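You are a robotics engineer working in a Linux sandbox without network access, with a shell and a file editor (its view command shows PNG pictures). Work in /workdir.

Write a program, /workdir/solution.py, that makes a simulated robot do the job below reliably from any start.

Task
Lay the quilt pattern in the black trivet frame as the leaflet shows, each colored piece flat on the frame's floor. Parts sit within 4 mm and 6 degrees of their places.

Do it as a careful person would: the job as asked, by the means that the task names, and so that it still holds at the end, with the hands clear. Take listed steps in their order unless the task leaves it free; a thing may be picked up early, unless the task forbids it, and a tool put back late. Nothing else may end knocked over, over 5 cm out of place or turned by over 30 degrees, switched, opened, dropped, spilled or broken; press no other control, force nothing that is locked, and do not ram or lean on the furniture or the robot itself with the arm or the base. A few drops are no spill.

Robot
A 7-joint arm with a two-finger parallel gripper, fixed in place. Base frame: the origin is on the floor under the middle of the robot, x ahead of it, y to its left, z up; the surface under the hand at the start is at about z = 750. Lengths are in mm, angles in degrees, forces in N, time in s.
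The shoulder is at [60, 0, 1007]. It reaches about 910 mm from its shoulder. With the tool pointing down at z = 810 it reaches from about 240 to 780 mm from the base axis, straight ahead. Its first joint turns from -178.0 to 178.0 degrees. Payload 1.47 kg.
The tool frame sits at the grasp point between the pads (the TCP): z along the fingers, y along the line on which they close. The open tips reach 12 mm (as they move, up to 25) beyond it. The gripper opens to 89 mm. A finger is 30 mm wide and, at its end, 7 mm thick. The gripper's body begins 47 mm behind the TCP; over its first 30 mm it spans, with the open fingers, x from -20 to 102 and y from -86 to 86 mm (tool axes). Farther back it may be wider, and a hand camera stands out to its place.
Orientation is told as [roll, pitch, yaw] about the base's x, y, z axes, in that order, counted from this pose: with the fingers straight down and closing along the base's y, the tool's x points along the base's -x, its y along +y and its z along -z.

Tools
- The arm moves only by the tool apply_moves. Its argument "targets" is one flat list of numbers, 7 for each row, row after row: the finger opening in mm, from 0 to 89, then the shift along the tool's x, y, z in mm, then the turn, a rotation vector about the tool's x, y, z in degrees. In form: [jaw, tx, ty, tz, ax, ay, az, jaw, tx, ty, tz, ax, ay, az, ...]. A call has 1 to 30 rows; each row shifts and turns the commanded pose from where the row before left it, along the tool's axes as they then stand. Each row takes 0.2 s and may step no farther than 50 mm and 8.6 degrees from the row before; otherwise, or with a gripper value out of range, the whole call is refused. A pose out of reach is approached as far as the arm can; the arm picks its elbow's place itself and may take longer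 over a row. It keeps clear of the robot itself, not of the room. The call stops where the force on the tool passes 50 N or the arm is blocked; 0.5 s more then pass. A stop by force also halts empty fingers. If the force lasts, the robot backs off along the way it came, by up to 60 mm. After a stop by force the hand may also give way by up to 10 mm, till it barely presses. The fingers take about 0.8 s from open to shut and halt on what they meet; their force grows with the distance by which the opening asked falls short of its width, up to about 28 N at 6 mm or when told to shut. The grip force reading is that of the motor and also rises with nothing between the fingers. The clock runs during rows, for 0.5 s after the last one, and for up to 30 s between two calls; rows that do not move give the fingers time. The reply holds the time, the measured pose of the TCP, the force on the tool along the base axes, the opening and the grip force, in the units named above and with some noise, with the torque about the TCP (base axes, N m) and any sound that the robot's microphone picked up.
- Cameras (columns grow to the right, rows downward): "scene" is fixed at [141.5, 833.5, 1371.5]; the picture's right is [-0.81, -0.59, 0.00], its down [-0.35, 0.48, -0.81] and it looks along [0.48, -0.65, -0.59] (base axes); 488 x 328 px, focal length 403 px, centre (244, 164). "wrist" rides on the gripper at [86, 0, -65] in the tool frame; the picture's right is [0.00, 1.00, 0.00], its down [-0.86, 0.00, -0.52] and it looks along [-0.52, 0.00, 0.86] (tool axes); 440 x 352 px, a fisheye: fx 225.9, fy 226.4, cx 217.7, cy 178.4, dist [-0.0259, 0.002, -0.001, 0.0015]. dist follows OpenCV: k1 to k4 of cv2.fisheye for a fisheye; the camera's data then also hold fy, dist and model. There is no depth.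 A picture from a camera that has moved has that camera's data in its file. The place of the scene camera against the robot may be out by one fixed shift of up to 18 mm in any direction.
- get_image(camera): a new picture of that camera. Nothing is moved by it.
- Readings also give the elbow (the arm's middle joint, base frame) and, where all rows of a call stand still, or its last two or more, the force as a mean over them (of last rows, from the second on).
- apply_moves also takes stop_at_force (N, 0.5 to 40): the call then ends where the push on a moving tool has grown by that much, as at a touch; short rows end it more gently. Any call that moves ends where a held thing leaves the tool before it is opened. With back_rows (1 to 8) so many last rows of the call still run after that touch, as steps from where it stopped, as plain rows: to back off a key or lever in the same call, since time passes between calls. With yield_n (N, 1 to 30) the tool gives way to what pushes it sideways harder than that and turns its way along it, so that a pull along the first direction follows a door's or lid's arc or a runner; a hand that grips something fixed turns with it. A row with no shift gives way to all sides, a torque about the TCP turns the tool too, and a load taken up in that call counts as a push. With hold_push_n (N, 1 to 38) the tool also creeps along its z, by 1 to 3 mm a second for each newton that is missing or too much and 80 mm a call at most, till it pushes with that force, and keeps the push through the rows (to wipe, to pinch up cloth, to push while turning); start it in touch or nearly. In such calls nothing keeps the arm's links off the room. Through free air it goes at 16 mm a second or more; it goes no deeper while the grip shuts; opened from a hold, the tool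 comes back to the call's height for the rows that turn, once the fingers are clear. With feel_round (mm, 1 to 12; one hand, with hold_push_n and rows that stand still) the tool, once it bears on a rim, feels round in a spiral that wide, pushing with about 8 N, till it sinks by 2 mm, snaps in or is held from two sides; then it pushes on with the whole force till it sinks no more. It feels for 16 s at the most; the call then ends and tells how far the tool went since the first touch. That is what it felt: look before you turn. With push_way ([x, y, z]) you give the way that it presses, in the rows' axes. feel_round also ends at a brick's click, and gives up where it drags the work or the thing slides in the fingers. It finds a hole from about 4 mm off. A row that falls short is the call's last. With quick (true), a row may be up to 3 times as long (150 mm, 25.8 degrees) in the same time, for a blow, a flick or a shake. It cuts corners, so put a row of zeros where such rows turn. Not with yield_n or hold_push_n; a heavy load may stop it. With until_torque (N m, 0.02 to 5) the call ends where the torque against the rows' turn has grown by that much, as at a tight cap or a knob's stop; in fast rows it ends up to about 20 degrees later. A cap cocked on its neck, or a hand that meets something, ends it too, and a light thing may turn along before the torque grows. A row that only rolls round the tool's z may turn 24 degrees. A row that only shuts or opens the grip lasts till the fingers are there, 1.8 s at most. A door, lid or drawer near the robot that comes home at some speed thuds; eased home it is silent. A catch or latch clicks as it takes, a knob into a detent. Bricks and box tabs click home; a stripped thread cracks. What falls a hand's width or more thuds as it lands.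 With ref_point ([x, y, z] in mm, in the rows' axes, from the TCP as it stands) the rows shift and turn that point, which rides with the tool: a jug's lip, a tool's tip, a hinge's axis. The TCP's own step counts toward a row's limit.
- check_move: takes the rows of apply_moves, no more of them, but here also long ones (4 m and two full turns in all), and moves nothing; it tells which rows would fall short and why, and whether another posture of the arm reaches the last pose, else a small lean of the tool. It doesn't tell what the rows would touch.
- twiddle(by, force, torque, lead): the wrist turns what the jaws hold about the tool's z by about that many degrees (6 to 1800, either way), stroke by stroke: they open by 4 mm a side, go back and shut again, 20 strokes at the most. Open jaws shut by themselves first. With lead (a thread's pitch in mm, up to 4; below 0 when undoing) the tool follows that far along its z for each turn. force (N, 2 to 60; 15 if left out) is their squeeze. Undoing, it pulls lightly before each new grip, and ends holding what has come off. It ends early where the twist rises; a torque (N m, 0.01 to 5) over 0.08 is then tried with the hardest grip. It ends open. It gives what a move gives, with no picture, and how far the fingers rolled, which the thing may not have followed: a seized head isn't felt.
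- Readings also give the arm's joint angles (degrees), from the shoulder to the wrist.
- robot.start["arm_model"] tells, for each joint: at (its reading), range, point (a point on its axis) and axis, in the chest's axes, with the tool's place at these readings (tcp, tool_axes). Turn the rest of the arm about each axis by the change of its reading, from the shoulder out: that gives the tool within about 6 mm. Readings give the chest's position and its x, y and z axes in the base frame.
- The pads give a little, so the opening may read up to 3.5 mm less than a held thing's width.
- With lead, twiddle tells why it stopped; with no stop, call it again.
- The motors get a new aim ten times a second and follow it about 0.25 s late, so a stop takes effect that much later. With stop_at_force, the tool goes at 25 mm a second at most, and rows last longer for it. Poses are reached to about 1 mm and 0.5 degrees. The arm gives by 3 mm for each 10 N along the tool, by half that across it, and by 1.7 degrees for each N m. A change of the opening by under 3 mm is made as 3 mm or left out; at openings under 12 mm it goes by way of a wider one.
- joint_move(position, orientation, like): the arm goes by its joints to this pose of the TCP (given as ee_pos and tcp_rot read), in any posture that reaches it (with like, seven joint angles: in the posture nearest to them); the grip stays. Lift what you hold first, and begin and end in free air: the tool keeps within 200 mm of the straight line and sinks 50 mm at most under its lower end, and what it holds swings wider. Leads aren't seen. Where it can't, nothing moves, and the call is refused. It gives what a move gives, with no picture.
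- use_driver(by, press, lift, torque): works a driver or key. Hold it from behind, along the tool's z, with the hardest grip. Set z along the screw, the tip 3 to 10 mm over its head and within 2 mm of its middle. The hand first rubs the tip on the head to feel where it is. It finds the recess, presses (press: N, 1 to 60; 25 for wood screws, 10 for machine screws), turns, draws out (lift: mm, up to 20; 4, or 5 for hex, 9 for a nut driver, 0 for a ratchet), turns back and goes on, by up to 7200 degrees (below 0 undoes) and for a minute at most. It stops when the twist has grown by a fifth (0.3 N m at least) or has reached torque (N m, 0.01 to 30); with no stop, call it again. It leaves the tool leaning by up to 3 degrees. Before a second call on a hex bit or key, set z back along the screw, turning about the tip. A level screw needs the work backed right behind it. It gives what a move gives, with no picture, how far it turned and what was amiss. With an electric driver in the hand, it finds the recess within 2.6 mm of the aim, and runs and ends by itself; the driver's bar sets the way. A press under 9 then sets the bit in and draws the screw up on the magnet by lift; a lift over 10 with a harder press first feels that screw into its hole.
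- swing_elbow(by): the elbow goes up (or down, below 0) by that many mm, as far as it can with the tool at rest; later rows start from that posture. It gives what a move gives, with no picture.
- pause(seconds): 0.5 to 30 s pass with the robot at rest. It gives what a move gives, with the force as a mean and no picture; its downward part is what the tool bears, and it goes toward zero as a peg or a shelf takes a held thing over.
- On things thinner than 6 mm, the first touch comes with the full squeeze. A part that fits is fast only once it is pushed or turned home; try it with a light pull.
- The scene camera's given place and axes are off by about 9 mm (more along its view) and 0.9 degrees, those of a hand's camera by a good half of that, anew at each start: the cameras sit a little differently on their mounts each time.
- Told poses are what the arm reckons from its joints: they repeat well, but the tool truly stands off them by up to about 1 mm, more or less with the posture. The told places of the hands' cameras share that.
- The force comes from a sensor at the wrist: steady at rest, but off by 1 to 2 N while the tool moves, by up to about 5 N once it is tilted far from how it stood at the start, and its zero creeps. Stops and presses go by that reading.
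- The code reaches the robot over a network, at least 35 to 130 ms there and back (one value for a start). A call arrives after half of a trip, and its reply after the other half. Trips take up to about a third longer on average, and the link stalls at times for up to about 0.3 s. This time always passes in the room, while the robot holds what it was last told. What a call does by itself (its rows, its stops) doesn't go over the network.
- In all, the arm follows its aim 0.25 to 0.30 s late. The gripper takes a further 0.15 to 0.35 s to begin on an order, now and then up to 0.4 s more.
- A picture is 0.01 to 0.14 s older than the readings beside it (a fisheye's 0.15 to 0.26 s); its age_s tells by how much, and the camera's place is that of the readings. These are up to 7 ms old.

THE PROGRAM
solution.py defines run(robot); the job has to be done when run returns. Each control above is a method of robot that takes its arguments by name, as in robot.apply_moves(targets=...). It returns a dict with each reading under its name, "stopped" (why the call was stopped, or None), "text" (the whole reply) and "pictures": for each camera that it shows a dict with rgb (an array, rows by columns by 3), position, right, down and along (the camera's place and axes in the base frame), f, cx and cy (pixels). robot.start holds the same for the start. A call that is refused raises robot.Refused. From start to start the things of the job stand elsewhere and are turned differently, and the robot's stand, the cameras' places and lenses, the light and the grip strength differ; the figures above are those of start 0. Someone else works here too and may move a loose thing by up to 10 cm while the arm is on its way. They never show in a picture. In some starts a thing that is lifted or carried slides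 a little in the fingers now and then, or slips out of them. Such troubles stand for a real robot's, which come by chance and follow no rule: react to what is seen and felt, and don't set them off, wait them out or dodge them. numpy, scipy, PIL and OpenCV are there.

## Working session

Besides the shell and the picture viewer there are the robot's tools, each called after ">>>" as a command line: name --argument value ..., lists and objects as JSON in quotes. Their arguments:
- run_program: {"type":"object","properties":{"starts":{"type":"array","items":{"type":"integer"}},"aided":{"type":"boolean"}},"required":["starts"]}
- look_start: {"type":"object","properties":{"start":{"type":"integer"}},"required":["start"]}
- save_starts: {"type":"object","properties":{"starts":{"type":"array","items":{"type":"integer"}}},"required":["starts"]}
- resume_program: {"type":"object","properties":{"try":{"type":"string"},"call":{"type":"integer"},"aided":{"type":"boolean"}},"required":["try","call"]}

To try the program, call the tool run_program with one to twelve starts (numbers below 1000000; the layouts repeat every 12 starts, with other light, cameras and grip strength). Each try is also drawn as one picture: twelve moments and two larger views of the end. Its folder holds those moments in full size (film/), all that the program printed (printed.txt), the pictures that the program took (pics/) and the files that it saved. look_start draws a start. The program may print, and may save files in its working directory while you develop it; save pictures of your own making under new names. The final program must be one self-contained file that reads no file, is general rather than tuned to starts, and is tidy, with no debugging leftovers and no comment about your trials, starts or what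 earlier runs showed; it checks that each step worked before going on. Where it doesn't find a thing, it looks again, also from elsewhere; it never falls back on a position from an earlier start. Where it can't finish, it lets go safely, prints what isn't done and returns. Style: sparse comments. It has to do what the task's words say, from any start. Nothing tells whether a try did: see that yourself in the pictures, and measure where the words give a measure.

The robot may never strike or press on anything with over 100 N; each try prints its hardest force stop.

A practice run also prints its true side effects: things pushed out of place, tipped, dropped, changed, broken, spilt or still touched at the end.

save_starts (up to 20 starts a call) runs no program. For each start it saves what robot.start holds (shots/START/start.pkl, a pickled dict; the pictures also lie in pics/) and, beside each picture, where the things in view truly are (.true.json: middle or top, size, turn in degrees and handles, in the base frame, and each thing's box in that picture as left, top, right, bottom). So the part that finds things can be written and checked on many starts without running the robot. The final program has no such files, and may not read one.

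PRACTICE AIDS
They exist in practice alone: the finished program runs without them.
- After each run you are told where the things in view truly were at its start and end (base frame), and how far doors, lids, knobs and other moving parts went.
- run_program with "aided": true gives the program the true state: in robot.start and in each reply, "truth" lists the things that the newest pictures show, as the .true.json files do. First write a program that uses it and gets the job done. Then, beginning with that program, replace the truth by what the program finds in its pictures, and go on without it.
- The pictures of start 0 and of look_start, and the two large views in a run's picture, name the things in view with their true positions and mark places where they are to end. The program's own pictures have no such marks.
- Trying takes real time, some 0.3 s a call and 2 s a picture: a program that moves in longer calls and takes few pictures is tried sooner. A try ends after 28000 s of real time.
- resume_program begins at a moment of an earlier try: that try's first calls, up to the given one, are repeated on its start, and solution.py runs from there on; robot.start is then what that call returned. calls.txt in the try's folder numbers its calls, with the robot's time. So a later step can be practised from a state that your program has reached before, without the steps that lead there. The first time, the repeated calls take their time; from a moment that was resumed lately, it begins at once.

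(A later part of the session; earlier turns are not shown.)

```bash
cd /workdir && sed -n 440,890p solution.py
```

```text
def attitude(p, R):
    """The tool's lean (a rotation vector) and spin against the arm's plane; at spin 180 the camera is outermost."""
    local = rz(-azimuth(p)) @ R
    lean = unit(np.cross(-Z, local[:, 2])) * angle_between(-Z, local[:, 2])
    return lean, heading((turn(-lean) @ local @ DOWN)[:, 0]) % 360


def posed(p, outward=0.0, spin=180.0):
    return p, rz(azimuth(p)) @ turn(-Y * outward) @ rz(spin) @ DOWN


def spins(p, yaw):
    """The two spins that set the tool's x along a heading, the one farther from the last joint's stop first."""
    return sorted(((yaw - azimuth(p) + k) % 360 for k in (0, 180)), key=lambda a: abs(a - 180))


def wrist_straight(p, R):
    """Leaning outward near the robot straightens the wrist, where the arm follows badly."""
    lean = attitude(p, R)[0]
    return -lean[1] > max((radius(p) - 330) / 9, 5) and abs(lean[0]) < 20


def reach_left(p, R):
    q = R.T @ (SHOULDER - p) + Z * 246.8
    return 648.9 - np.hypot(np.hypot(q[0], q[1]) - 76, q[2])


def reachable(p, R, spare=6.0):
    return reach_left(p, R) > spare and radius(p) > 260 and 18 < attitude(p, R)[1] < 342


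def between(a, b, step=45.0):
    """Poses from a to b that never take the last joint across its stop."""
    (lean_a, spin_a), (lean_b, spin_b) = attitude(*a), attitude(*b)
    swing = abs(spin_b - spin_a + azimuth(b[0]) - azimuth(a[0])) + norm(lean_b - lean_a)

    def pose(t):
        p = a[0] + (b[0] - a[0]) * t
        return p, rz(azimuth(p)) @ turn(lean_a + (lean_b - lean_a) * t) @ rz(spin_a + (spin_b - spin_a) * t) @ DOWN

    for count in itertools.count(int(np.ceil(max(norm(b[0] - a[0]) / step, swing / 7, 1)))):
        poses = [pose(k / count) for k in range(1, count + 1)]
        if all(norm(rotvec(R.T @ Q)) < 8.4 for (_, R), (_, Q) in zip([a] + poses, poses)):
            return poses


class Arm:
    """Moves the tool through absolute poses; `aim` is the pose last asked for, `pose` the one measured."""

    def __init__(self, robot):
        self.robot, self.camera = robot, Camera(robot.start)
        self.reading = robot.start
        self.aim, self.jaw = self.pose, 89.0

    @property
    def pose(self):
        return np.array(self.reading["ee_pos"], float), tool_axes(self.reading)

    @property
    def width(self):
        return self.reading["gripper_width"]

    @property
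    def force(self):
        return np.array(self.reading["contact_force"], float)

    @property
    def squeezing(self):
        return self.reading["grip_force"] > 6

    def follow(self, poses, rest=0, **options):
        """Returns False if the move was stopped."""
        rows, (p, R) = [], self.aim
        for q, Q in poses:
            rows.append([self.jaw, *(R.T @ (q - p)), *rotvec(R.T @ Q)])
            p, R = q, Q
        rows += [[self.jaw, 0, 0, 0, 0, 0, 0]] * rest
        for k in range(0, len(rows), 30):
            self.reading = self.robot.apply_moves(targets=np.ravel(rows[k:k + 30]).tolist(), **options)
            if self.reading["stopped"]:
                self.aim = self.pose
                return False
        self.aim = (p, R)
        if norm(self.pose[0] - p) > 8:
            self.aim = self.pose
        return True

    def go(self, *waypoints, step=45.0, rest=0, **options):
        legs = zip((self.aim, *waypoints), waypoints)
        return self.follow([pose for a, b in legs for pose in between(a, b, step)], rest, **options)

    def shift(self, by, **options):
        return self.go((self.aim[0] + by, self.aim[1]), **options)

    def correct(self, goal, within=0.5, tries=3, **options):
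        """Takes out what the joints' friction has left between the tool and the goal."""
        for _ in range(tries):
            p, R = self.pose
            miss, twist = goal[0] - p, rotvec(goal[1] @ R.T)
            if np.abs(miss).max() < within and np.abs(twist).max() < 0.6 * within:
                break
            if not self.go((self.aim[0] + 0.8 * miss, turn(0.8 * twist) @ self.aim[1]), **options):
                return False
        return True

    def grip(self, jaw, rest=1):
        self.jaw = float(np.clip(jaw, 0, 89))
        self.follow([], rest)
        return self.width

    def pinch(self, least, most):
        """Closes in stages and no farther than it takes: shut hard on a poor bite, the fingers jump off."""
        for jaw in (least + spare for spare in (8.4, 5, 1.6, -2.2, -5.4) if least + spare < most + 2):
            if not least - 1.5 < self.grip(jaw) < most + 2.8 or self.reading["grip_force"] > 12:
                break
        return self.squeezing and least - 2 < self.width < most + 2

    def unfold(self, pose):
        """Goes to a pose by the joints, with the elbow up."""
        p, R = pose
        angles = Rotation.from_matrix(R @ DOWN).as_euler("xyz", degrees=True)
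        like = [azimuth(p), 0, 0, 110, 0, 70, 180 - attitude(p, R)[1]]
        try:
            self.reading = self.robot.joint_move(position=p.tolist(), orientation=angles.tolist(), like=like)
            self.aim = self.pose
        except self.robot.Refused:
            self.go(pose)

    def look(self):
        return Shot(self.camera, self.robot.get_image(camera="wrist")["pictures"]["wrist"], self.reading)


CELL = 2.0
FLOOR, RIM, INNER, OUTER = 6.0, 12.0, 76.5, 85.0


def in_view(shot, points, others):
    """A quicker `sees` for many points; it leaves out flat angles and points with the others behind them too."""
    rays = unit(points - shot.eye)
    seen = (sample(shot.unmasked, (shot.project(points) - 1) / 3) > 0.99) & (rays[..., 2] < -0.45)
    for box in others:
        seen[seen] = box.entry(shot.eye, rays[seen]) > (TABLE - shot.eye[2]) / rays[seen][:, 2]
    return seen


def top_view(shots, image, middle, extent, z, others=()):
    """Grid points at height z, the mean of image(shot) at each, and how many pictures see it."""
    axes = [m + np.arange(-e, e + 1, CELL) for m, e in zip(middle, extent)]
    grid = np.stack(np.meshgrid(*axes, [z], indexing="ij"), -1)[:, :, 0]
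    total = count = 0
    for shot in shots:
        seen = in_view(shot, grid, others)
        total, count = total + seen * sample(image(shot).astype(np.float32), shot.project(grid)), count + seen
    return grid, total / np.maximum(count, 1), count


def blobs(grid, mask, least):
    """Bounding rectangles (middle, heading, length, width) of a top view's patches of at least that area."""
    count, labels, stats, _ = cv2.connectedComponentsWithStats(mask.astype(np.uint8))
    for k in range(1, count):
        if stats[k, cv2.CC_STAT_AREA] * CELL ** 2 >= least:
            middle, (a, b), angle = cv2.minAreaRect(grid[labels == k][:, :2].astype(np.float32))
            yield np.array(middle), angle + (90 if b > a else 0), max(a, b) + CELL, min(a, b) + CELL


def frame_at(xy, yaw):
    """The frame's own axes have their origin on the table under its middle."""
    return Box([xy[0], xy[1], TABLE], rz(yaw), [OUTER, OUTER, RIM])


def frame_parts(frame):
    wall = span((INNER, OUTER - 1), (1 - OUTER, OUTER - 1), (0, RIM))
    floor = span((-INNER, INNER), (-INNER, INNER), (0, FLOOR))
    return [floor.carried(frame.c, frame.R)] + [wall.carried(frame.c, frame.R @ rz(90 * k)) for k in range(4)]


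def spot_frame(shots, middle, extent, others=()):
    """The best match of a square border, dark or in the outer logs' colours, with lighter table around it."""
    def dark(shot):
        value = np.where(shot.mask("grey"), np.clip((0.68 - shot.light) / 0.15, -1, 1), -1)
        return np.where(shot.mask("purple") | shot.mask("orange"), 1, value)

    grid, value, _ = top_view(shots, dark, middle, np.add(extent, 130), TABLE + RIM, others)
    offsets = np.stack(np.meshgrid(*[np.arange(-136, 137, CELL)] * 2, indexing="ij"), -1)
    best = (-np.inf, None)
    for yaw in range(0, 90, 3):
        ring = np.abs(offsets @ rz(yaw)[:2, :2]).max(-1)
        rim, around = (ring > 70) & (ring < 84), (ring > 86) & (ring < 96)
        kernel = (rim / rim.sum() - around / around.sum()).astype(np.float32)
        score = cv2.filter2D(value.astype(np.float32), -1, kernel, borderType=cv2.BORDER_CONSTANT)[65:-65, 65:-65]
        k = np.unravel_index(score.argmax(), score.shape)
        best = max(best, (score[k], frame_at(grid[65:, 65:][k], yaw)), key=lambda b: b[0])
    return best[1]


# Edges of the frame's wall: distance from the middle, height, range of view slopes, brighter side, least contrast.
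FRAME_EDGES = [
    (84.45, 10.6, (-0.73, -0.04), 1, 3.0),
    (83.2, 12.3, (-1.7, -0.73), 1, 3.0),
    (84.5, 0.0, (0.1, 2.0), 1, 3.0),
    (77.2, 12.1, (-1.3, -0.35), 1, 1.2),
    (75.9, 6.3, (-1.3, -0.35), -1, 1.2),
]


def frame_marks(shot, frame, others, reach):
    outward = np.repeat([X, Y, -X, -Y], 36, 0)
    along = np.cross(Z, outward)
    steps, eye, parts = np.arange(-reach - 2, reach + 2.1, 0.5), frame.local(shot.eye), []
    for half, z, (low, high), sign, least in FRAME_EDGES[:5 if reach < 3 else 3]:
        points = outward * half + along * np.tile(np.linspace(5 - half, half - 5, 36), 4)[:, None] + Z * z
        view = ((eye - points) * outward).sum(1) / (eye[2] - z)
        uv, n = normals(shot, frame.world(points), along @ frame.R.T, outward @ frame.R.T)
        ok = (view > low) & (view < high) & unobscured(shot, frame.world(points), uv, n, others)
        if ok.any():
            points, uv, n = points[ok], uv[ok], n[ok]
            near = np.exp(-0.5 * (steps[3:-3] / reach) ** 2)
            shift, height = peak(sign * slope(profiles(shot.grey, uv, n, steps)), steps[3:-3], near)
            parts.append((points, uv + n * shift[:, None], n, (height > least) * (1.0 if least > 2 else 0.5)))
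    empty = (np.zeros((0, 3)), np.zeros((0, 2)), np.zeros((0, 2)), np.zeros(0))
    return Marks(shot, *map(np.concatenate, zip(empty, *parts)))


def quilt_marks(shot, frame, laid, others, reach):
    """Edges of the frame and of the pieces laid in it, all in the frame's axes."""
    boxes = [piece.home(frame) for piece in laid]
    parts = [frame_marks(shot, frame, boxes + others, reach)]
    for piece, box in zip(laid, boxes):
        hiding = [b for b in boxes + frame_parts(frame)[1:] if b is not box and b.distance(box.c) < 70]
        parts.append(piece_marks(shot, box, piece.colour, hiding + others, reach))
        parts[-1].points = frame.local(box.world(parts[-1].points))
    return Marks(shot, *(np.concatenate([getattr(m, k) for m in parts]) for k in ("points", "uv", "n", "weight")))


def fit_frame(frame, shots, laid=(), others=(), calibrate=False, reaches=(9, 5, 2.5, 2, 1.5)):
    """Fits the frame, and if asked the camera's mount; also gives the worst picture's share of edges met."""
    camera = shots[0].camera
    play = [6, 6, 6, 0.7, 0.7, 0.7] if calibrate else []
    for reach in reaches:
        marks = [quilt_marks(shot, frame, laid, list(others), reach) for shot in shots]
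        weight, error = np.concatenate([m.weight for m in marks]), camera.error
        if np.count_nonzero(weight) < 20:
            return frame, 0.0

        def misses(d):
            camera.error = error + d[3:] if calibrate else error
            moved = frame_at(frame.c[:2] + d[:2], frame.yaw + d[2])
            return np.concatenate([m.misses(moved) for m in marks])

        prior = np.r_[0, 0, 0, error[:len(play)]]
        d, spread = robust_step(misses, weight, prior, [10, 10, 5] + play, 0.3 + 0.3 * reach)
        misses(d)
        frame = frame_at(frame.c[:2] + d[:2], frame.yaw + d[2])
    shares = [np.mean((np.abs(m.misses(frame)) < 1) & (m.weight > 0)) for m in marks if len(m.weight) > 15]
    return frame, min(shares, default=0.0) * (spread[:2].max() < 1.0)


TABLE_MIDDLE, TABLE_EXTENT = (600, 90), (350, 580)


def find_boards(shots):
    grid, share, count = top_view(shots, lambda s: s.mask("board"), TABLE_MIDDLE, TABLE_EXTENT, TABLE + 8)
    mask = cv2.morphologyEx(opened((share > 0.55) & (count > 1), 4), cv2.MORPH_CLOSE, np.ones((11, 11), np.uint8))
    return [Box([*middle, TABLE + 4], rz(yaw), [length / 2, width / 2, 4])
            for middle, yaw, length, width in blobs(grid, mask, 8000)]


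def find_leaflet(shots):
    """The standing leaflet as a slab, from features that neighbouring pictures see well above the table."""
    sift, features, points = cv2.SIFT_create(), [], []
    for shot in shots:
        keys, words = sift.detectAndCompute(shot.grey.astype(np.uint8), shot.camera.lit.astype(np.uint8))
        uv = np.array([k.pt for k in keys]).reshape(-1, 2)
        features.append((shot.eye, unit(sample(shot.camera.rays.astype(np.float32), uv)) @ shot.axes.T, words))
    for (eye_a, rays_a, words_a), (eye_b, rays_b, words_b) in zip(features, features[1:]):
        if min(len(rays_a), len(rays_b)) < 2:
            continue
        for best, second in cv2.BFMatcher().knnMatch(words_a, words_b, k=2):
            rays = np.stack([rays_a[best.queryIdx], -rays_b[best.trainIdx]], 1)
            depths = np.linalg.lstsq(rays, eye_b - eye_a, rcond=None)[0]
            if best.distance < 0.85 * second.distance and depths.min() > 80 and norm(rays @ depths + eye_a - eye_b) < 3:
                points.append(eye_a + rays[:, 0] * depths[0])
    points = np.array([p for p in points if 30 < p[2] - TABLE < 400 and radius(p) < 1100]).reshape(-1, 3)
    if len(points) < 12:
        return []
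    best, random = np.zeros(len(points), bool), np.random.default_rng(0)
    for a, b, c in points[random.integers(len(points), size=(1500, 3))]:
        n = unit(np.cross(b - a, c - a))
        close = np.abs((points - a) @ n) < 5
        if 0.1 < abs(n[2]) < 0.8 and close.sum() > best.sum():
            best = close
    if best.sum() < 12:
        return []
    middle = points[best].mean(0)
    n = np.linalg.svd(points[best] - middle, full_matrices=False)[2][2]
    n = n * np.sign(n[2])
    across = unit(np.cross(Z, n))
    R = np.stack([across, np.cross(n, across), n], 1)
    sideways = (points[best] - middle) @ across
    foot = (TABLE - middle[2]) / R[2, 1]
    return [span((sideways.min() - 30, sideways.max() + 30), (foot - 5, foot + 360), (-40, 3)).carried(middle, R)]


WIDE, SLACK = 16.0, 0.4


class Piece:
    """`place` is its middle in the frame, `way` the heading of its length there, `box` where it was last seen.

    Beside a roomy piece's place the frame is still empty enough for the fingers.
    """

    def __init__(self, colour, length, width, place, way):
        self.colour, self.half = colour, np.array([length, width, THICK]) / 2
        self.place, self.way = np.array([*place, FLOOR + THICK / 2]), way
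        self.place[1 - way // 90] += SLACK * np.sign(place[1 - way // 90])
        self.roomy = colour not in ("yellow", "red")
        self.box, self.score, self.laid, self.proud = None, 0.0, False, False

    def __str__(self):
        return f"{self.colour} {2 * self.half[0]:.0f} mm piece"

    def home(self, frame):
        return Box(frame.world(self.place), frame.R @ rz(self.way), self.half)

    def outward(self, frame):
        """The way across the piece to the nearer wall; none for the middle one."""
        across = 1 - self.way // 90
        return frame.R[:, across] * np.sign(self.place[across])


def pattern():
    """The leaflet's pieces in its order, from the outside in; x is its right and y its top."""
    pieces = []
    for k, colour in enumerate(COLOURS[:8]):
        length, out = 152 - WIDE * k, 68 - WIDE * (k // 2)
        if k % 2 == 0:
            places = (0, out), (-out, -8)
        else:
            places = (8, -out), (out, 0)
        pieces += [Piece(colour, length, WIDE, places[0], 0), Piece(colour, length - WIDE, WIDE, places[1], 90)]
    return pieces + [Piece("red", 24, 24, (0, 0), 0)]


def upright(box):
    """The same cuboid with its z axis up, or with its y axis up if it lies on its side."""
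    k = 2 if abs(box.R[2, 2]) > 0.3 else 1
    return box if box.R[2, k] > 0 else Box(box.c, box.R * [1, -1, -1], box.half)


def judge(box, colour, shots, others, sigma=(8, 8, 6, 15, 10, 15), **options):
    box, edges = fit_box(box, colour, shots, others, sigma, **options)
    filled, stray = overlap(box, colour, shots, others)
    return edges + filled - 1.5 * stray - 0.1 * max(0, TABLE - 2 - (box.c[2] - box.rise)), upright(box)


def doubt(box, colour, shots, hiding, others):
    """How far the pictures are from showing the colour up to both ends of the box and no farther."""
    local = np.array(list(itertools.product(box.half[0] + [-9, -6, -3, 5, 8, 11], (-4, 0, 4), (-3, 0, 3))))
    inside, total = local[:, 0] < box.half[0], 0
    for points in (box.world(local), box.world(-local)):
        right = count = 0
        for shot in shots:
            past = shot.sees(points, hiding) & (box.grown(1.5).entry(shot.eye, points - shot.eye) == np.inf)
            seen = np.array([inside & shot.sees(points, others), ~inside & past])
            shown = sample(shot.mask(colour).astype(np.float32), shot.project(points)) > 0.5
            right, count = right + (seen & (shown == inside)).sum(1), count + seen.sum(1)
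        total += 1 - ((right + 0.5) / (count + 1)).min()
    return total


def levelled(box, colour, shots, others, level, lengthwise=5, **options):
    """The best pose near the box that lies level on a surface of that height."""
    k = 1 + int(np.abs(box.R[2, 1:]).argmax())
    box = Box([*box.c[:2], level + box.half[k]], rz(box.yaw) @ turn(X * 90 * (k == 1)), box.half)
    sigma = np.full(6, 0.02)
    sigma[[0, 3 - k, 3 + k]] = lengthwise, 5, 5
    return judge(box, colour, shots, others, sigma, **options)


def settled(score, box, colour, shots, others, levels):
    """Prefers a pose that lies level on one of these heights where the pictures allow it."""
    boxes = [box] + [Box(box.c, rz(box.yaw), box.half)] * (box.tilt > 45)
    fits = [levelled(b, colour, shots, others, level, reaches=(2.5, 2, 1.5)) for b in boxes for level in levels]
    best = max(fits, key=lambda fit: fit[0])
    return (max(best[0], score), best[1]) if best[0] > score - 0.12 else (score, box)


def closest(shots, box, count):
    """The pictures that show most of a box's length, the nearest first."""
    line = box.world(np.outer(np.linspace(-1, 1, 5), X * box.half[0]))
    ranked = [(s.sees(line, border=12).sum(), -norm(s.eye - box.c), k) for k, s in enumerate(shots)]
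    return [shots[k] for seen, _, k in sorted(ranked, reverse=True)[:count] if seen > 2]


def hull(shots, colour, guess, others):
    """Middle, heading and pitch of the space round a guess that every picture sees in the colour."""
    axes = [np.arange(-h, h + 1, 2.5) for h in guess.half + [8, 5, 0]]
    local = np.stack(np.meshgrid(*axes), -1).reshape(-1, 3)
    points, yes, no = guess.world(local), 0, 0
    for shot in shots:
        seen = in_view(shot, points, others)
        shown = sample(opened(shot.mask(colour), 3).astype(np.float32), shot.project(points)) > 0.5
        yes, no = yes + (seen & shown), no + (seen & ~shown)
    local = local[(yes > 1) & (yes > 4 * no)]
    if len(local) < 30:
        return None
    yaw, pitch = np.degrees(np.arctan(np.polyfit(local[:, 0], local[:, 1:], 1)[0])) * (guess.half[0] > 26)
    return guess.world(local.mean(0)), guess.yaw + yaw, -pitch


def best_pose(piece, point, yaw, pitch, shots, others):
    """Tries the ways in which a piece can lie, flat, on its side or propped on an edge."""
    starts = [(0, pitch, roll) for roll in (0, 90, 35, -35)]
    if piece.half[0] < 30:
        starts += [(0, pitch + sign * 350 / piece.half[0] / 1.3, roll) for sign in (1, -1) for roll in (0, 90)]
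    if piece.half[0] < 13:
        starts += [(0, pitch, roll) for pitch in (18, -18) for roll in (22, -22)]
        starts += [(90, 0, 0), (90, 0, 90), (0, 90, 0), (90, 90, 0)]
    boxes = [Box(point, rz(yaw + spin) @ turn(Y * pitch) @ turn(X * roll), piece.half) for spin, pitch, roll in starts]
    return max((judge(box, piece.colour, shots, others) for box in boxes), key=lambda fit: fit[0])


def sightings(pieces, shots, middle, extent, hiding, others, wanted=None):
    """Scored poses, each with its pictures, for pieces of one colour, from every patch of that colour."""
    colour, found, mask = pieces[0].colour, [], False
    for z in (13, 24):
        grid, share, count = top_view(shots, lambda s: opened(s.mask(colour), 3), middle, extent, TABLE + z, hiding)
        mask = mask | opened((share > 0.6) & (count > 1), 3)
    for xy, yaw, length, width in blobs(grid, mask, 110):
        guess = Box([*xy, TABLE + 19], rz(yaw), [length / 2, width / 2, 27])
        near = closest(shots, guess, 4)
        solid = hull(near, colour, guess, hiding) if width < 60 and length < 190 else None
        for piece in pieces if solid else []:
            lack = 2 * piece.half[0] - length
            shifts = [0] if -26 < lack < 22 else []
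            if piece is wanted and 14 < lack < piece.half[0] * 1.5:
                shifts += [-lack / 2, lack / 2]
            for shift in shifts:
                point = solid[0] + rz(solid[1]) @ turn(Y * solid[2]) @ X * shift
                found.append((piece, *best_pose(piece, point, *solid[1:], near, others), near))
    return found


DEEP, SHALLOW = 9.0, 5.5


def skin(box, step):
    """Points on a box's faces, at most `step` apart."""
```

>>> run_program --starts '[136,137,138,139,140,141,142,143,144,145,146,147]'

```text
start 136: the program ran to its end; ended at 1322 s after 1044 calls; force stops 0; side effects: none; picture: runs/053_start136/film.png
truly, at the start (base frame, mm): trivet frame middle [622.0, 114.0, 756.0], turned -83.0 degrees; square inlay block middle [517.0, -296.0, 764.0], turned -12.0 degrees; short inlay log middle [489.0, 271.0, 764.0], turned -82.0 degrees; long inlay log middle [465.0, -125.0, 762.0], turned 66.0 degrees; short inlay log middle [655.0, 528.0, 761.0], turned -57.0 degrees; long inlay log middle [693.0, 469.0, 763.0], turned 24.0 degrees; short inlay log middle [663.0, -280.0, 764.0], turned -41.0 degrees; long inlay log middle [648.0, 238.0, 758.0], turned -178.0 degrees; short inlay log middle [642.0, 338.0, 764.0], turned -77.0 degrees; long inlay log middle [711.0, -184.0, 764.0], turned -44.0 degrees; short inlay log middle [523.0, 538.0, 756.0], turned 33.0 degrees; long inlay log middle [565.0, 429.0, 764.0], turned -82.0 degrees; short inlay log middle [676.0, 346.0, 764.0], turned -82.0 degrees; long inlay log middle [650.0, -59.0, 764.0], turned 132.0 degrees; short inlay log middle [529.0, 333.0, 764.0], turned -82.0 degrees; long inlay log middle [583.0, -213.0, 764.0], turned -82.0 degrees
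truly, at the end (base frame, mm): trivet frame middle [622.0, 114.0, 756.0], turned -83.0 degrees; square inlay block middle [622.0, 114.0, 762.0], turned 96.0 degrees; short inlay log middle [624.0, 94.0, 762.0], turned -174.0 degrees; long inlay log middle [602.0, 104.0, 762.0], turned 97.0 degrees; short inlay log middle [612.0, 134.0, 762.0], turned -173.0 degrees; long inlay log middle [642.0, 115.0, 762.0], turned 97.0 degrees; short inlay log middle [627.0, 77.0, 762.0], turned 7.0 degrees; long inlay log middle [586.0, 102.0, 762.0], turned -83.0 degrees; short inlay log middle [610.0, 150.0, 762.0], turned -173.0 degrees; long inlay log middle [658.0, 117.0, 762.0], turned 97.0 degrees; short inlay log middle [628.0, 62.0, 762.0], turned 7.0 degrees; long inlay log middle [571.0, 100.0, 762.0], turned -83.0 degrees; short inlay log middle [608.0, 165.0, 762.0], turned -173.0 degrees; long inlay log middle [674.0, 120.0, 762.0], turned -83.0 degrees; short inlay log middle [630.0, 46.0, 762.0], turned -173.0 degrees; long inlay log middle [555.0, 98.0, 762.0], turned 97.0 degrees
The quilt is laid.

start 137: the program ran to its end; ended at 1391 s after 1091 calls; force stops 0; side effects: none; picture: runs/053_start137/film.png
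truly, at the start (base frame, mm): trivet frame middle [487.0, 68.0, 756.0], turned 71.0 degrees; square inlay block middle [584.0, -325.0, 764.0], turned 2.0 degrees; short inlay log middle [503.0, 237.0, 764.0], turned -90.0 degrees; long inlay log middle [730.0, -137.0, 764.0], turned -10.0 degrees; short inlay log middle [470.0, 473.0, 758.0], turned -168.0 degrees; long inlay log middle [699.0, 399.0, 764.0], turned -90.0 degrees; short inlay log middle [660.0, -308.0, 764.0], turned -165.0 degrees; long inlay log middle [612.0, 269.0, 764.0], turned 104.0 degrees; short inlay log middle [699.0, 212.0, 764.0], turned 1.0 degrees; long inlay log middle [690.0, -204.0, 764.0], turned -90.0 degrees; short inlay log middle [650.0, 383.0, 764.0], turned -90.0 degrees; long inlay log middle [648.0, 477.0, 759.0], turned -15.0 degrees; short inlay log middle [721.0, 312.0, 764.0], turned 50.0 degrees; long inlay log middle [658.0, -80.0, 764.0], turned -174.0 degrees; short inlay log middle [552.0, 293.0, 764.0], turned -90.0 degrees; long inlay log middle [594.0, -224.0, 764.0], turned -100.0 degrees
truly, at the end (base frame, mm): trivet frame middle [487.0, 68.0, 756.0], turned 71.0 degrees; square inlay block middle [486.0, 69.0, 762.0], turned 70.0 degrees; short inlay log middle [480.0, 48.0, 762.0], turned 161.0 degrees; long inlay log middle [464.0, 69.0, 762.0], turned -109.0 degrees; short inlay log middle [486.0, 91.0, 762.0], turned 161.0 degrees; long inlay log middle [506.0, 61.0, 762.0], turned 71.0 degrees; short inlay log middle [474.0, 34.0, 762.0], turned 161.0 degrees; long inlay log middle [449.0, 73.0, 762.0], turned 71.0 degrees; short inlay log middle [491.0, 105.0, 762.0], turned -19.0 degrees; long inlay log middle [521.0, 56.0, 762.0], turned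 71.0 degrees; short inlay log middle [469.0, 19.0, 762.0], turned 161.0 degrees; long inlay log middle [434.0, 78.0, 762.0], turned 71.0 degrees; short inlay log middle [496.0, 120.0, 762.0], turned -19.0 degrees; long inlay log middle [536.0, 51.0, 762.0], turned -109.0 degrees; short inlay log middle [465.0, 4.0, 762.0], turned 161.0 degrees; long inlay log middle [419.0, 83.0, 762.0], turned 71.0 degrees
The quilt is laid.

start 138: the program ran to its end; ended at 1341 s after 1071 calls; force stops 0; side effects: none; picture: runs/053_start138/film.png
truly, at the start (base frame, mm): trivet frame middle [512.0, 107.0, 756.0], turned -16.0 degrees; square inlay block middle [696.0, -264.0, 764.0], turned -13.0 degrees; short inlay log middle [467.0, 256.0, 759.0], turned -94.0 degrees; long inlay log middle [455.0, -168.0, 758.0], turned 82.0 degrees; short inlay log middle [472.0, 537.0, 756.0], turned 139.0 degrees; long inlay log middle [732.0, 438.0, 763.0], turned 6.0 degrees; short inlay log middle [643.0, -225.0, 764.0], turned 37.0 degrees; long inlay log middle [601.0, 311.0, 764.0], turned -90.0 degrees; short inlay log middle [650.0, 319.0, 764.0], turned -90.0 degrees; long inlay log middle [714.0, -146.0, 764.0], turned -96.0 degrees; short inlay log middle [696.0, 497.0, 764.0], turned -153.0 degrees; long inlay log middle [572.0, 461.0, 764.0], turned 76.0 degrees; short inlay log middle [723.0, 361.0, 764.0], turned -127.0 degrees; long inlay log middle [686.0, -34.0, 764.0], turned -49.0 degrees; short inlay log middle [553.0, 308.0, 764.0], turned -89.0 degrees; long inlay log middle [529.0, -284.0, 764.0], turned -6.0 degrees
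truly, at the end (base frame, mm): trivet frame middle [512.0, 107.0, 756.0], turned -16.0 degrees; square inlay block middle [512.0, 107.0, 762.0], turned -15.0 degrees; short inlay log middle [506.0, 87.0, 762.0], turned 164.0 degrees; long inlay log middle [490.0, 106.0, 762.0], turned -106.0 degrees; short inlay log middle [511.0, 128.0, 762.0], turned -16.0 degrees; long inlay log middle [531.0, 100.0, 762.0], turned 74.0 degrees; short inlay log middle [501.0, 72.0, 762.0], turned -16.0 degrees; long inlay log middle [475.0, 110.0, 762.0], turned -106.0 degrees; short inlay log middle [514.0, 144.0, 762.0], turned 164.0 degrees; long inlay log middle [547.0, 96.0, 762.0], turned 74.0 degrees; short inlay log middle [498.0, 56.0, 762.0], turned 164.0 degrees; long inlay log middle [459.0, 114.0, 762.0], turned 74.0 degrees; short inlay log middle [519.0, 159.0, 762.0], turned 164.0 degrees; long inlay log middle [562.0, 92.0, 762.0], turned 74.0 degrees; short inlay log middle [493.0, 41.0, 762.0], turned 164.0 degrees; long inlay log middle [444.0, 119.0, 762.0], turned 74.0 degrees
The quilt is laid.

start 139: the program ran to its end; ended at 1388 s after 1097 calls; force stops 0; side effects: none; picture: runs/053_start139/film.png
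truly, at the start (base frame, mm): trivet frame middle [607.0, 124.0, 756.0], turned -179.0 degrees; square inlay block middle [688.0, -301.0, 761.0], turned -119.0 degrees; short inlay log middle [547.0, 267.0, 764.0], turned -171.0 degrees; long inlay log middle [538.0, -103.0, 764.0], turned -168.0 degrees; short inlay log middle [574.0, 431.0, 764.0], turned 170.0 degrees; long inlay log middle [756.0, 470.0, 756.0], turned 103.0 degrees; short inlay log middle [623.0, -271.0, 764.0], turned 126.0 degrees; long inlay log middle [630.0, 358.0, 764.0], turned -170.0 degrees; short inlay log middle [677.0, 232.0, 758.0], turned 180.0 degrees; long inlay log middle [689.0, -179.0, 764.0], turned 66.0 degrees; short inlay log middle [650.0, 433.0, 764.0], turned -90.0 degrees; long inlay log middle [731.0, 543.0, 756.0], turned -15.0 degrees; short inlay log middle [699.0, 335.0, 764.0], turned -90.0 degrees; long inlay log middle [484.0, -63.0, 764.0], turned 91.0 degrees; short inlay log middle [520.0, 349.0, 764.0], turned 167.0 degrees; long inlay log middle [512.0, -180.0, 764.0], turned 172.0 degrees
truly, at the end (base frame, mm): trivet frame middle [607.0, 124.0, 756.0], turned -179.0 degrees; square inlay block middle [608.0, 123.0, 762.0], turned -179.0 degrees; short inlay log middle [608.0, 103.0, 762.0], turned -179.0 degrees; long inlay log middle [586.0, 116.0, 762.0], turned -89.0 degrees; short inlay log middle [599.0, 145.0, 762.0], turned -179.0 degrees; long inlay log middle [628.0, 123.0, 762.0], turned 91.0 degrees; short inlay log middle [608.0, 87.0, 762.0], turned -179.0 degrees; long inlay log middle [570.0, 116.0, 762.0], turned -89.0 degrees; short inlay log middle [599.0, 160.0, 762.0], turned -179.0 degrees; long inlay log middle [643.0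, 124.0, 762.0], turned 91.0 degrees; short inlay log middle [608.0, 71.0, 762.0], turned -179.0 degrees; long inlay log middle [554.0, 116.0, 762.0], turned 91.0 degrees; short inlay log middle [599.0, 176.0, 762.0], turned -179.0 degrees; long inlay log middle [659.0, 124.0, 762.0], turned -89.0 degrees; short inlay log middle [608.0, 56.0, 762.0], turned -179.0 degrees; long inlay log middle [539.0, 115.0, 762.0], turned -89.0 degrees
The quilt is laid.

start 140: the program ran to its end; ended at 1319 s after 1044 calls; force stops 0; side effects: none; picture: runs/053_start140/film.png
truly, at the start (base frame, mm): trivet frame middle [634.0, 70.0, 756.0], turned 158.0 degrees; square inlay block middle [651.0, -355.0, 756.0], turned 4.0 degrees; short inlay log middle [515.0, 270.0, 764.0], turned -13.0 degrees; long inlay log middle [631.0, -121.0, 764.0], turned -152.0 degrees; short inlay log middle [638.0, 488.0, 756.0], turned 2.0 degrees; long inlay log middle [744.0, 393.0, 761.0], turned -146.0 degrees; short inlay log middle [499.0, -348.0, 756.0], turned 173.0 degrees; long inlay log middle [605.0, 239.0, 764.0], turned -109.0 degrees; short inlay log middle [650.0, 269.0, 764.0], turned -90.0 degrees; long inlay log middle [696.0, -194.0, 764.0], turned -90.0 degrees; short inlay log middle [637.0, 409.0, 764.0], turned 89.0 degrees; long inlay log middle [601.0, 383.0, 764.0], turned -90.0 degrees; short inlay log middle [699.0, 285.0, 764.0], turned -90.0 degrees; long inlay log middle [729.0, -311.0, 764.0], turned -83.0 degrees; short inlay log middle [552.0, 293.0, 764.0], turned -90.0 degrees; long inlay log middle [584.0, -232.0, 764.0], turned -90.0 degrees
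truly, at the end (base frame, mm): trivet frame middle [634.0, 70.0, 756.0], turned 158.0 degrees; square inlay block middle [634.0, 71.0, 762.0], turned 68.0 degrees; short inlay log middle [626.0, 52.0, 762.0], turned -25.0 degrees; long inlay log middle [612.0, 70.0, 762.0], turned -113.0 degrees; short inlay log middle [634.0, 93.0, 762.0], turned 158.0 degrees; long inlay log middle [654.0, 63.0, 762.0], turned 68.0 degrees; short inlay log middle [620.0, 36.0, 762.0], turned 158.0 degrees; long inlay log middle [598.0, 77.0, 762.0], turned -112.0 degrees; short inlay log middle [641.0, 107.0, 762.0], turned 158.0 degrees; long inlay log middle [668.0, 56.0, 762.0], turned 68.0 degrees; short inlay log middle [614.0, 22.0, 762.0], turned -22.0 degrees; long inlay log middle [583.0, 82.0, 762.0], turned -112.0 degrees; short inlay log middle [647.0, 121.0, 762.0], turned 158.0 degrees; long inlay log middle [683.0, 51.0, 762.0], turned -112.0 degrees; short inlay log middle [608.0, 7.0, 762.0], turned 158.0 degrees; long inlay log middle [568.0, 88.0, 762.0], turned 68.0 degrees
The quilt is laid.

start 141: the program ran to its end; ended at 681 s after 450 calls; force stops 0; side effects: none; picture: runs/053_start141/film.png
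truly, at the start (base frame, mm): trivet frame middle [622.0, 83.0, 756.0], turned -170.0 degrees; square inlay block middle [708.0, -238.0, 764.0], turned -164.0 degrees; short inlay log middle [517.0, 235.0, 763.0], turned -53.0 degrees; long inlay log middle [655.0, -142.0, 764.0], turned -19.0 degrees; short inlay log middle [545.0, 332.0, 764.0], turned -25.0 degrees; long inlay log middle [617.0, 483.0, 761.0], turned 109.0 degrees; short inlay log middle [539.0, -178.0, 764.0], turned -103.0 degrees; long inlay log middle [648.0, 266.0, 764.0], turned -94.0 degrees; short inlay log middle [693.0, 283.0, 764.0], turned 91.0 degrees; long inlay log middle [699.0, -286.0, 764.0], turned 12.0 degrees; short inlay log middle [524.0, 380.0, 764.0], turned 6.0 degrees; long inlay log middle [655.0, 387.0, 764.0], turned -94.0 degrees; short inlay log middle [747.0, 283.0, 764.0], turned -94.0 degrees; long inlay log middle [761.0, -114.0, 764.0], turned 97.0 degrees; short inlay log middle [601.0, 300.0, 764.0], turned -94.0 degrees; long inlay log middle [567.0, -349.0, 762.0], turned -166.0 degrees
truly, at the end (base frame, mm): trivet frame middle [622.0, 83.0, 756.0], turned -170.0 degrees; square inlay block middle [709.0, -238.0, 764.0], turned -164.0 degrees; short inlay log middle [517.0, 235.0, 763.0], turned -53.0 degrees; long inlay log middle [655.0, -141.0, 764.0], turned -19.0 degrees; short inlay log middle [545.0, 332.0, 764.0], turned -25.0 degrees; long inlay log middle [617.0, 483.0, 761.0], turned 109.0 degrees; short inlay log middle [539.0, -178.0, 764.0], turned -103.0 degrees; long inlay log middle [648.0, 266.0, 764.0], turned -94.0 degrees; short inlay log middle [693.0, 283.0, 764.0], turned 91.0 degrees; long inlay log middle [700.0,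 -286.0, 764.0], turned 12.0 degrees; short inlay log middle [524.0, 380.0, 764.0], turned 6.0 degrees; long inlay log middle [655.0, 387.0, 764.0], turned -94.0 degrees; short inlay log middle [747.0, 283.0, 764.0], turned -94.0 degrees; long inlay log middle [762.0, -113.0, 764.0], turned 97.0 degrees; short inlay log middle [601.0, 300.0, 764.0], turned -94.0 degrees; long inlay log middle [658.0, -346.0, 756.0], turned -176.0 degrees
Not laid: orange 136 mm piece, orange 120 mm piece, green 120 mm piece, green 104 mm piece, cream 104 mm piece, cream 88 mm piece, blue 88 mm piece, blue 72 mm piece, pink 72 mm piece, pink 56 mm piece, teal 56 mm piece, teal 40 mm piece, yellow 40 mm piece, yellow 24 mm piece, red 24 mm piece

start 142: the program ran to its end; ended at 1273 s after 1014 calls; force stops 0; side effects: none; picture: runs/053_start142/film.png
truly, at the start (base frame, mm): trivet frame middle [578.0, 91.0, 756.0], turned -108.0 degrees; square inlay block middle [503.0, -290.0, 764.0], turned -85.0 degrees; short inlay log middle [486.0, 280.0, 764.0], turned 6.0 degrees; long inlay log middle [723.0, -101.0, 764.0], turned 20.0 degrees; short inlay log middle [744.0, 385.0, 761.0], turned -20.0 degrees; long inlay log middle [505.0, 536.0, 756.0], turned -165.0 degrees; short inlay log middle [662.0, -205.0, 764.0], turned 4.0 degrees; long inlay log middle [594.0, 343.0, 764.0], turned 112.0 degrees; short inlay log middle [655.0, 256.0, 764.0], turned 117.0 degrees; long inlay log middle [713.0, -287.0, 764.0], turned -56.0 degrees; short inlay log middle [723.0, 535.0, 761.0], turned -110.0 degrees; long inlay log middle [602.0, 451.0, 764.0], turned 102.0 degrees; short inlay log middle [699.0, 335.0, 764.0], turned -90.0 degrees; long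 inlay log middle [486.0, -93.0, 764.0], turned -88.0 degrees; short inlay log middle [552.0, 343.0, 764.0], turned -90.0 degrees; long inlay log middle [587.0, -290.0, 764.0], turned -142.0 degrees
truly, at the end (base frame, mm): trivet frame middle [578.0, 91.0, 756.0], turned -108.0 degrees; square inlay block middle [577.0, 92.0, 762.0], turned -105.0 degrees; short inlay log middle [572.0, 71.0, 762.0], turned -18.0 degrees; long inlay log middle [555.0, 91.0, 762.0], turned -108.0 degrees; short inlay log middle [577.0, 113.0, 762.0], turned -18.0 degrees; long inlay log middle [597.0, 84.0, 762.0], turned -108.0 degrees; short inlay log middle [565.0, 57.0, 762.0], turned -18.0 degrees; long inlay log middle [541.0, 96.0, 762.0], turned 72.0 degrees; short inlay log middle [582.0, 128.0, 762.0], turned 162.0 degrees; long inlay log middle [612.0, 79.0, 762.0], turned 72.0 degrees; short inlay log middle [561.0, 41.0, 762.0], turned 162.0 degrees; long inlay log middle [525.0, 101.0, 762.0], turned 72.0 degrees; short inlay log middle [587.0, 143.0, 762.0], turned 162.0 degrees; long inlay log middle [627.0, 75.0, 762.0], turned 72.0 degrees; short inlay log middle [556.0, 26.0, 762.0], turned 162.0 degrees; long inlay log middle [510.0, 105.0, 762.0], turned -108.0 degrees
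The quilt is laid.

start 143: the program ran to its end; ended at 1313 s after 1072 calls; force stops 0; side effects: none; picture: runs/053_start143/film.png
truly, at the start (base frame, mm): trivet frame middle [508.0, 98.0, 756.0], turned 75.0 degrees; square inlay block middle [496.0, -166.0, 764.0], turned -78.0 degrees; short inlay log middle [625.0, 248.0, 762.0], turned -72.0 degrees; long inlay log middle [583.0, -97.0, 764.0], turned 160.0 degrees; short inlay log middle [526.0, 541.0, 756.0], turned 75.0 degrees; long inlay log middle [627.0, 524.0, 761.0], turned -49.0 degrees; short inlay log middle [590.0, -240.0, 764.0], turned -41.0 degrees; long inlay log middle [601.0, 311.0, 764.0], turned -90.0 degrees; short inlay log middle [650.0, 319.0, 764.0], turned -90.0 degrees; long inlay log middle [713.0, -229.0, 764.0], turned 115.0 degrees; short inlay log middle [737.0, 485.0, 763.0], turned -159.0 degrees; long inlay log middle [601.0, 433.0, 764.0], turned -90.0 degrees; short inlay log middle [701.0, 282.0, 764.0], turned 65.0 degrees; long inlay log middle [644.0, -123.0, 764.0], turned -89.0 degrees; short inlay log middle [552.0, 343.0, 764.0], turned -90.0 degrees; long inlay log middle [557.0, -290.0, 764.0], turned -1.0 degrees
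truly, at the end (base frame, mm): trivet frame middle [508.0, 98.0, 756.0], turned 75.0 degrees; square inlay block middle [507.0, 98.0, 762.0], turned -15.0 degrees; short inlay log middle [504.0, 77.0, 762.0], turned -15.0 degrees; long inlay log middle [486.0, 96.0, 762.0], turned -105.0 degrees; short inlay log middle [505.0, 120.0, 762.0], turned -15.0 degrees; long inlay log middle [528.0, 92.0, 762.0], turned -105.0 degrees; short inlay log middle [498.0, 62.0, 762.0], turned -15.0 degrees; long inlay log middle [471.0, 101.0, 762.0], turned -105.0 degrees; short inlay log middle [511.0, 135.0, 762.0], turned 165.0 degrees; long inlay log middle [543.0, 88.0, 762.0], turned -105.0 degrees; short inlay log middle [495.0, 47.0, 762.0], turned 165.0 degrees; long inlay log middle [456.0, 104.0, 762.0], turned -105.0 degrees; short inlay log middle [514.0, 150.0, 762.0], turned -15.0 degrees; long inlay log middle [559.0, 84.0, 762.0], turned 75.0 degrees; short inlay log middle [491.0, 32.0, 762.0], turned 165.0 degrees; long inlay log middle [440.0, 108.0, 762.0], turned 75.0 degrees
The quilt is laid.

start 144: the program ran to its end; ended at 1401 s after 1094 calls; force stops 0; side effects: none; picture: runs/053_start144/film.png
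truly, at the start (base frame, mm): trivet frame middle [571.0, 110.0, 756.0], turned -90.0 degrees; square inlay block middle [683.0, -289.0, 763.0], turned 66.0 degrees; short inlay log middle [526.0, 257.0, 764.0], turned 84.0 degrees; long inlay log middle [573.0, -75.0, 764.0], turned -90.0 degrees; short inlay log middle [525.0, 467.0, 764.0], turned 143.0 degrees; long inlay log middle [670.0, 438.0, 764.0], turned -5.0 degrees; short inlay log middle [483.0, -250.0, 764.0], turned 103.0 degrees; long inlay log middle [601.0, 311.0, 764.0], turned -90.0 degrees; short inlay log middle [652.0, 245.0, 763.0], turned 82.0 degrees; long inlay log middle [704.0, -207.0, 764.0], turned 81.0 degrees; short inlay log middle [746.0, 379.0, 756.0], turned -103.0 degrees; long inlay log middle [684.0, 504.0, 764.0], turned -137.0 degrees; short inlay log middle [699.0, 335.0, 764.0], turned -90.0 degrees; long inlay log middle [632.0, -49.0, 764.0], turned 74.0 degrees; short inlay log middle [552.0, 343.0, 764.0], turned -90.0 degrees; long inlay log middle [565.0, -257.0, 764.0], turned -79.0 degrees
truly, at the end (base frame, mm): trivet frame middle [571.0, 110.0, 756.0], turned -90.0 degrees; square inlay block middle [572.0, 110.0, 762.0], turned 90.0 degrees; short inlay log middle [571.0, 89.0, 762.0], turned 0.0 degrees; long inlay log middle [550.0, 102.0, 762.0], turned 90.0 degrees; short inlay log middle [564.0, 130.0, 762.0], turned 180.0 degrees; long inlay log middle [592.0, 110.0, 762.0], turned 90.0 degrees; short inlay log middle [571.0, 73.0, 762.0], turned 180.0 degrees; long inlay log middle [534.0, 103.0, 762.0], turned -90.0 degrees; short inlay log middle [564.0, 147.0, 762.0], turned 0.0 degrees; long inlay log middle [608.0, 109.0, 762.0], turned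 -90.0 degrees; short inlay log middle [571.0, 57.0, 762.0], turned 180.0 degrees; long inlay log middle [519.0, 103.0, 762.0], turned -90.0 degrees; short inlay log middle [564.0, 162.0, 762.0], turned 180.0 degrees; long inlay log middle [623.0, 109.0, 762.0], turned 90.0 degrees; short inlay log middle [571.0, 42.0, 762.0], turned 180.0 degrees; long inlay log middle [503.0, 102.0, 762.0], turned 90.0 degrees
The quilt is laid.

start 145: the program ran to its end; ended at 1292 s after 1027 calls; force stops 0; side effects: none; picture: runs/053_start145/film.png
truly, at the start (base frame, mm): trivet frame middle [481.0, 102.0, 756.0], turned -150.0 degrees; square inlay block middle [632.0, -130.0, 764.0], turned -157.0 degrees; short inlay log middle [504.0, 274.0, 764.0], turned -90.0 degrees; long inlay log middle [461.0, -85.0, 758.0], turned 81.0 degrees; short inlay log middle [531.0, 523.0, 756.0], turned 175.0 degrees; long inlay log middle [706.0, 461.0, 764.0], turned 86.0 degrees; short inlay log middle [548.0, -303.0, 761.0], turned -133.0 degrees; long inlay log middle [602.0, 299.0, 764.0], turned -90.0 degrees; short inlay log middle [655.0, 247.0, 764.0], turned -107.0 degrees; long inlay log middle [705.0, -185.0, 764.0], turned -161.0 degrees; short inlay log middle [650.0, 421.0, 764.0], turned -90.0 degrees; long inlay log middle [590.0, 420.0, 764.0], turned -89.0 degrees; short inlay log middle [700.0, 323.0, 764.0], turned -90.0 degrees; long inlay log middle [660.0, -40.0, 764.0], turned -132.0 degrees; short inlay log middle [553.0, 330.0, 764.0], turned -90.0 degrees; long inlay log middle [589.0, -189.0, 764.0], turned -90.0 degrees
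truly, at the end (base frame, mm): trivet frame middle [481.0, 102.0, 756.0], turned -150.0 degrees; square inlay block middle [482.0, 102.0, 762.0], turned -60.0 degrees; short inlay log middle [491.0, 84.0, 762.0], turned -150.0 degrees; long inlay log middle [467.0, 85.0, 762.0], turned 120.0 degrees; short inlay log middle [464.0, 116.0, 762.0], turned -150.0 degrees; long inlay log middle [498.0, 112.0, 762.0], turned -60.0 degrees; short inlay log middle [499.0, 70.0, 762.0], turned -150.0 degrees; long inlay log middle [453.0, 77.0, 762.0], turned 120.0 degrees; short inlay log middle [456.0, 130.0, 762.0], turned -150.0 degrees; long inlay log middle [513.0, 120.0, 762.0], turned 120.0 degrees; short inlay log middle [507.0, 57.0, 762.0], turned -150.0 degrees; long inlay log middle [439.0, 69.0, 762.0], turned 120.0 degrees; short inlay log middle [448.0, 144.0, 762.0], turned -150.0 degrees; long inlay log middle [526.0, 128.0, 762.0], turned 120.0 degrees; short inlay log middle [514.0, 43.0, 762.0], turned -150.0 degrees; long inlay log middle [426.0, 61.0, 762.0], turned -60.0 degrees
The quilt is laid.

start 146: the program ran to its end; ended at 1370 s after 1102 calls; force stops 0; side effects: none; picture: runs/053_start146/film.png
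truly, at the start (base frame, mm): trivet frame middle [582.0, 50.0, 756.0], turned 75.0 degrees; square inlay block middle [690.0, -321.0, 764.0], turned 45.0 degrees; short inlay log middle [530.0, 187.0, 758.0], turned 159.0 degrees; long inlay log middle [731.0, -145.0, 764.0], turned -132.0 degrees; short inlay log middle [806.0, 332.0, 756.0], turned 113.0 degrees; long inlay log middle [786.0, 424.0, 762.0], turned 162.0 degrees; short inlay log middle [754.0, -313.0, 764.0], turned -73.0 degrees; long inlay log middle [534.0, 239.0, 764.0], turned -174.0 degrees; short inlay log middle [700.0, 269.0, 764.0], turned -90.0 degrees; long inlay log middle [747.0, -227.0, 764.0], turned 44.0 degrees; short inlay log middle [630.0, 427.0, 764.0], turned -49.0 degrees; long inlay log middle [526.0, 467.0, 756.0], turned -177.0 degrees; short inlay log middle [650.0, 231.0, 764.0], turned -73.0 degrees; long inlay log middle [684.0, -173.0, 764.0], turned -92.0 degrees; short inlay log middle [602.0, 293.0, 764.0], turned -90.0 degrees; long inlay log middle [639.0, -269.0, 764.0], turned -101.0 degrees
truly, at the end (base frame, mm): trivet frame middle [582.0, 50.0, 756.0], turned 75.0 degrees; square inlay block middle [582.0, 51.0, 762.0], turned 75.0 degrees; short inlay log middle [577.0, 30.0, 762.0], turned 165.0 degrees; long inlay log middle [559.0, 49.0, 762.0], turned -105.0 degrees; short inlay log middle [580.0, 72.0, 762.0], turned -15.0 degrees; long inlay log middle [601.0, 44.0, 762.0], turned -105.0 degrees; short inlay log middle [571.0, 15.0, 762.0], turned -15.0 degrees; long inlay log middle [544.0, 53.0, 762.0], turned -105.0 degrees; short inlay log middle [583.0, 87.0, 762.0], turned 165.0 degrees; long inlay log middle [617.0, 41.0, 762.0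], turned 75.0 degrees; short inlay log middle [568.0, 0.0, 762.0], turned -15.0 degrees; long inlay log middle [529.0, 57.0, 762.0], turned -105.0 degrees; short inlay log middle [588.0, 103.0, 762.0], turned 165.0 degrees; long inlay log middle [632.0, 37.0, 762.0], turned 75.0 degrees; short inlay log middle [564.0, -16.0, 762.0], turned 165.0 degrees; long inlay log middle [514.0, 61.0, 762.0], turned 75.0 degrees
The quilt is laid.

start 147: the program ran to its end; ended at 1418 s after 1064 calls; force stops 0; side effects: none; picture: runs/053_start147/film.png
truly, at the start (base frame, mm): trivet frame middle [552.0, 106.0, 756.0], turned -92.0 degrees; square inlay block middle [572.0, -155.0, 764.0], turned 176.0 degrees; short inlay log middle [478.0, 283.0, 764.0], turned 67.0 degrees; long inlay log middle [579.0, -48.0, 764.0], turned 130.0 degrees; short inlay log middle [728.0, 516.0, 761.0], turned 23.0 degrees; long inlay log middle [512.0, 474.0, 764.0], turned 108.0 degrees; short inlay log middle [514.0, -262.0, 764.0], turned 27.0 degrees; long inlay log middle [601.0, 311.0, 764.0], turned -90.0 degrees; short inlay log middle [650.0, 319.0, 764.0], turned -90.0 degrees; long inlay log middle [690.0, -175.0, 764.0], turned -16.0 degrees; short inlay log middle [599.0, 462.0, 764.0], turned -1.0 degrees; long inlay log middle [554.0, 541.0, 761.0], turned -92.0 degrees; short inlay log middle [699.0, 335.0, 764.0], turned -90.0 degrees; long inlay log middle [637.0, -67.0, 764.0], turned -84.0 degrees; short inlay log middle [562.0, 271.0, 764.0], turned 86.0 degrees; long inlay log middle [682.0, -296.0, 761.0], turned 170.0 degrees
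truly, at the end (base frame, mm): trivet frame middle [552.0, 106.0, 756.0], turned -92.0 degrees; square inlay block middle [551.0, 104.0, 762.0], turned 178.0 degrees; short inlay log middle [551.0, 85.0, 762.0], turned -2.0 degrees; long inlay log middle [531.0, 99.0, 762.0], turned -92.0 degrees; short inlay log middle [545.0, 127.0, 762.0], turned -2.0 degrees; long inlay log middle [572.0, 104.0, 762.0], turned 88.0 degrees; short inlay log middle [550.0, 69.0, 762.0], turned -2.0 degrees; long inlay log middle [515.0, 100.0, 762.0], turned -92.0 degrees; short inlay log middle [546.0, 143.0, 762.0], turned 178.0 degrees; long inlay log middle [588.0, 104.0, 762.0], turned 88.0 degrees; short inlay log middle [549.0, 53.0, 762.0], turned -2.0 degrees; long inlay log middle [499.0, 101.0, 762.0], turned -92.0 degrees; short inlay log middle [547.0, 158.0, 762.0], turned 178.0 degrees; long inlay log middle [604.0, 103.0, 762.0], turned 88.0 degrees; short inlay log middle [550.0, 37.0, 762.0], turned -2.0 degrees; long inlay log middle [483.0, 101.0, 762.0], turned -92.0 degrees
The quilt is laid.
```

```bash
cd /workdir; cmp solution.py final_v12.py && echo same; ls runs/053_start141 runs/053_start141/film | head -40; ls runs/053_start141/pics | wc -l; head -3 runs/053_start141/calls.txt | cut -c1-300; cat runs/053_start141/printed.txt | cut -c1-200
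```

```text
same
runs/053_start141:
calls.txt
film
film.png
pics
printed.txt
solution.py

runs/053_start141/film:
00_0s.png
01_25s.png
02_56s.png
03_97s.png
04_121s.png
05_152s.png
06_203s.png
07_258s.png
08_322s.png
09_420s.png
10_552s.png
11_681s.png
232
1 3.3 s joint_move
2 6.2 s apply_moves
3 6.3 s get_image
Not laid: orange 136 mm piece, orange 120 mm piece, green 120 mm piece, green 104 mm piece, cream 104 mm piece, cream 88 mm piece, blue 88 mm piece, blue 72 mm piece, pink 72 mm piece, pink 56 mm piec
```

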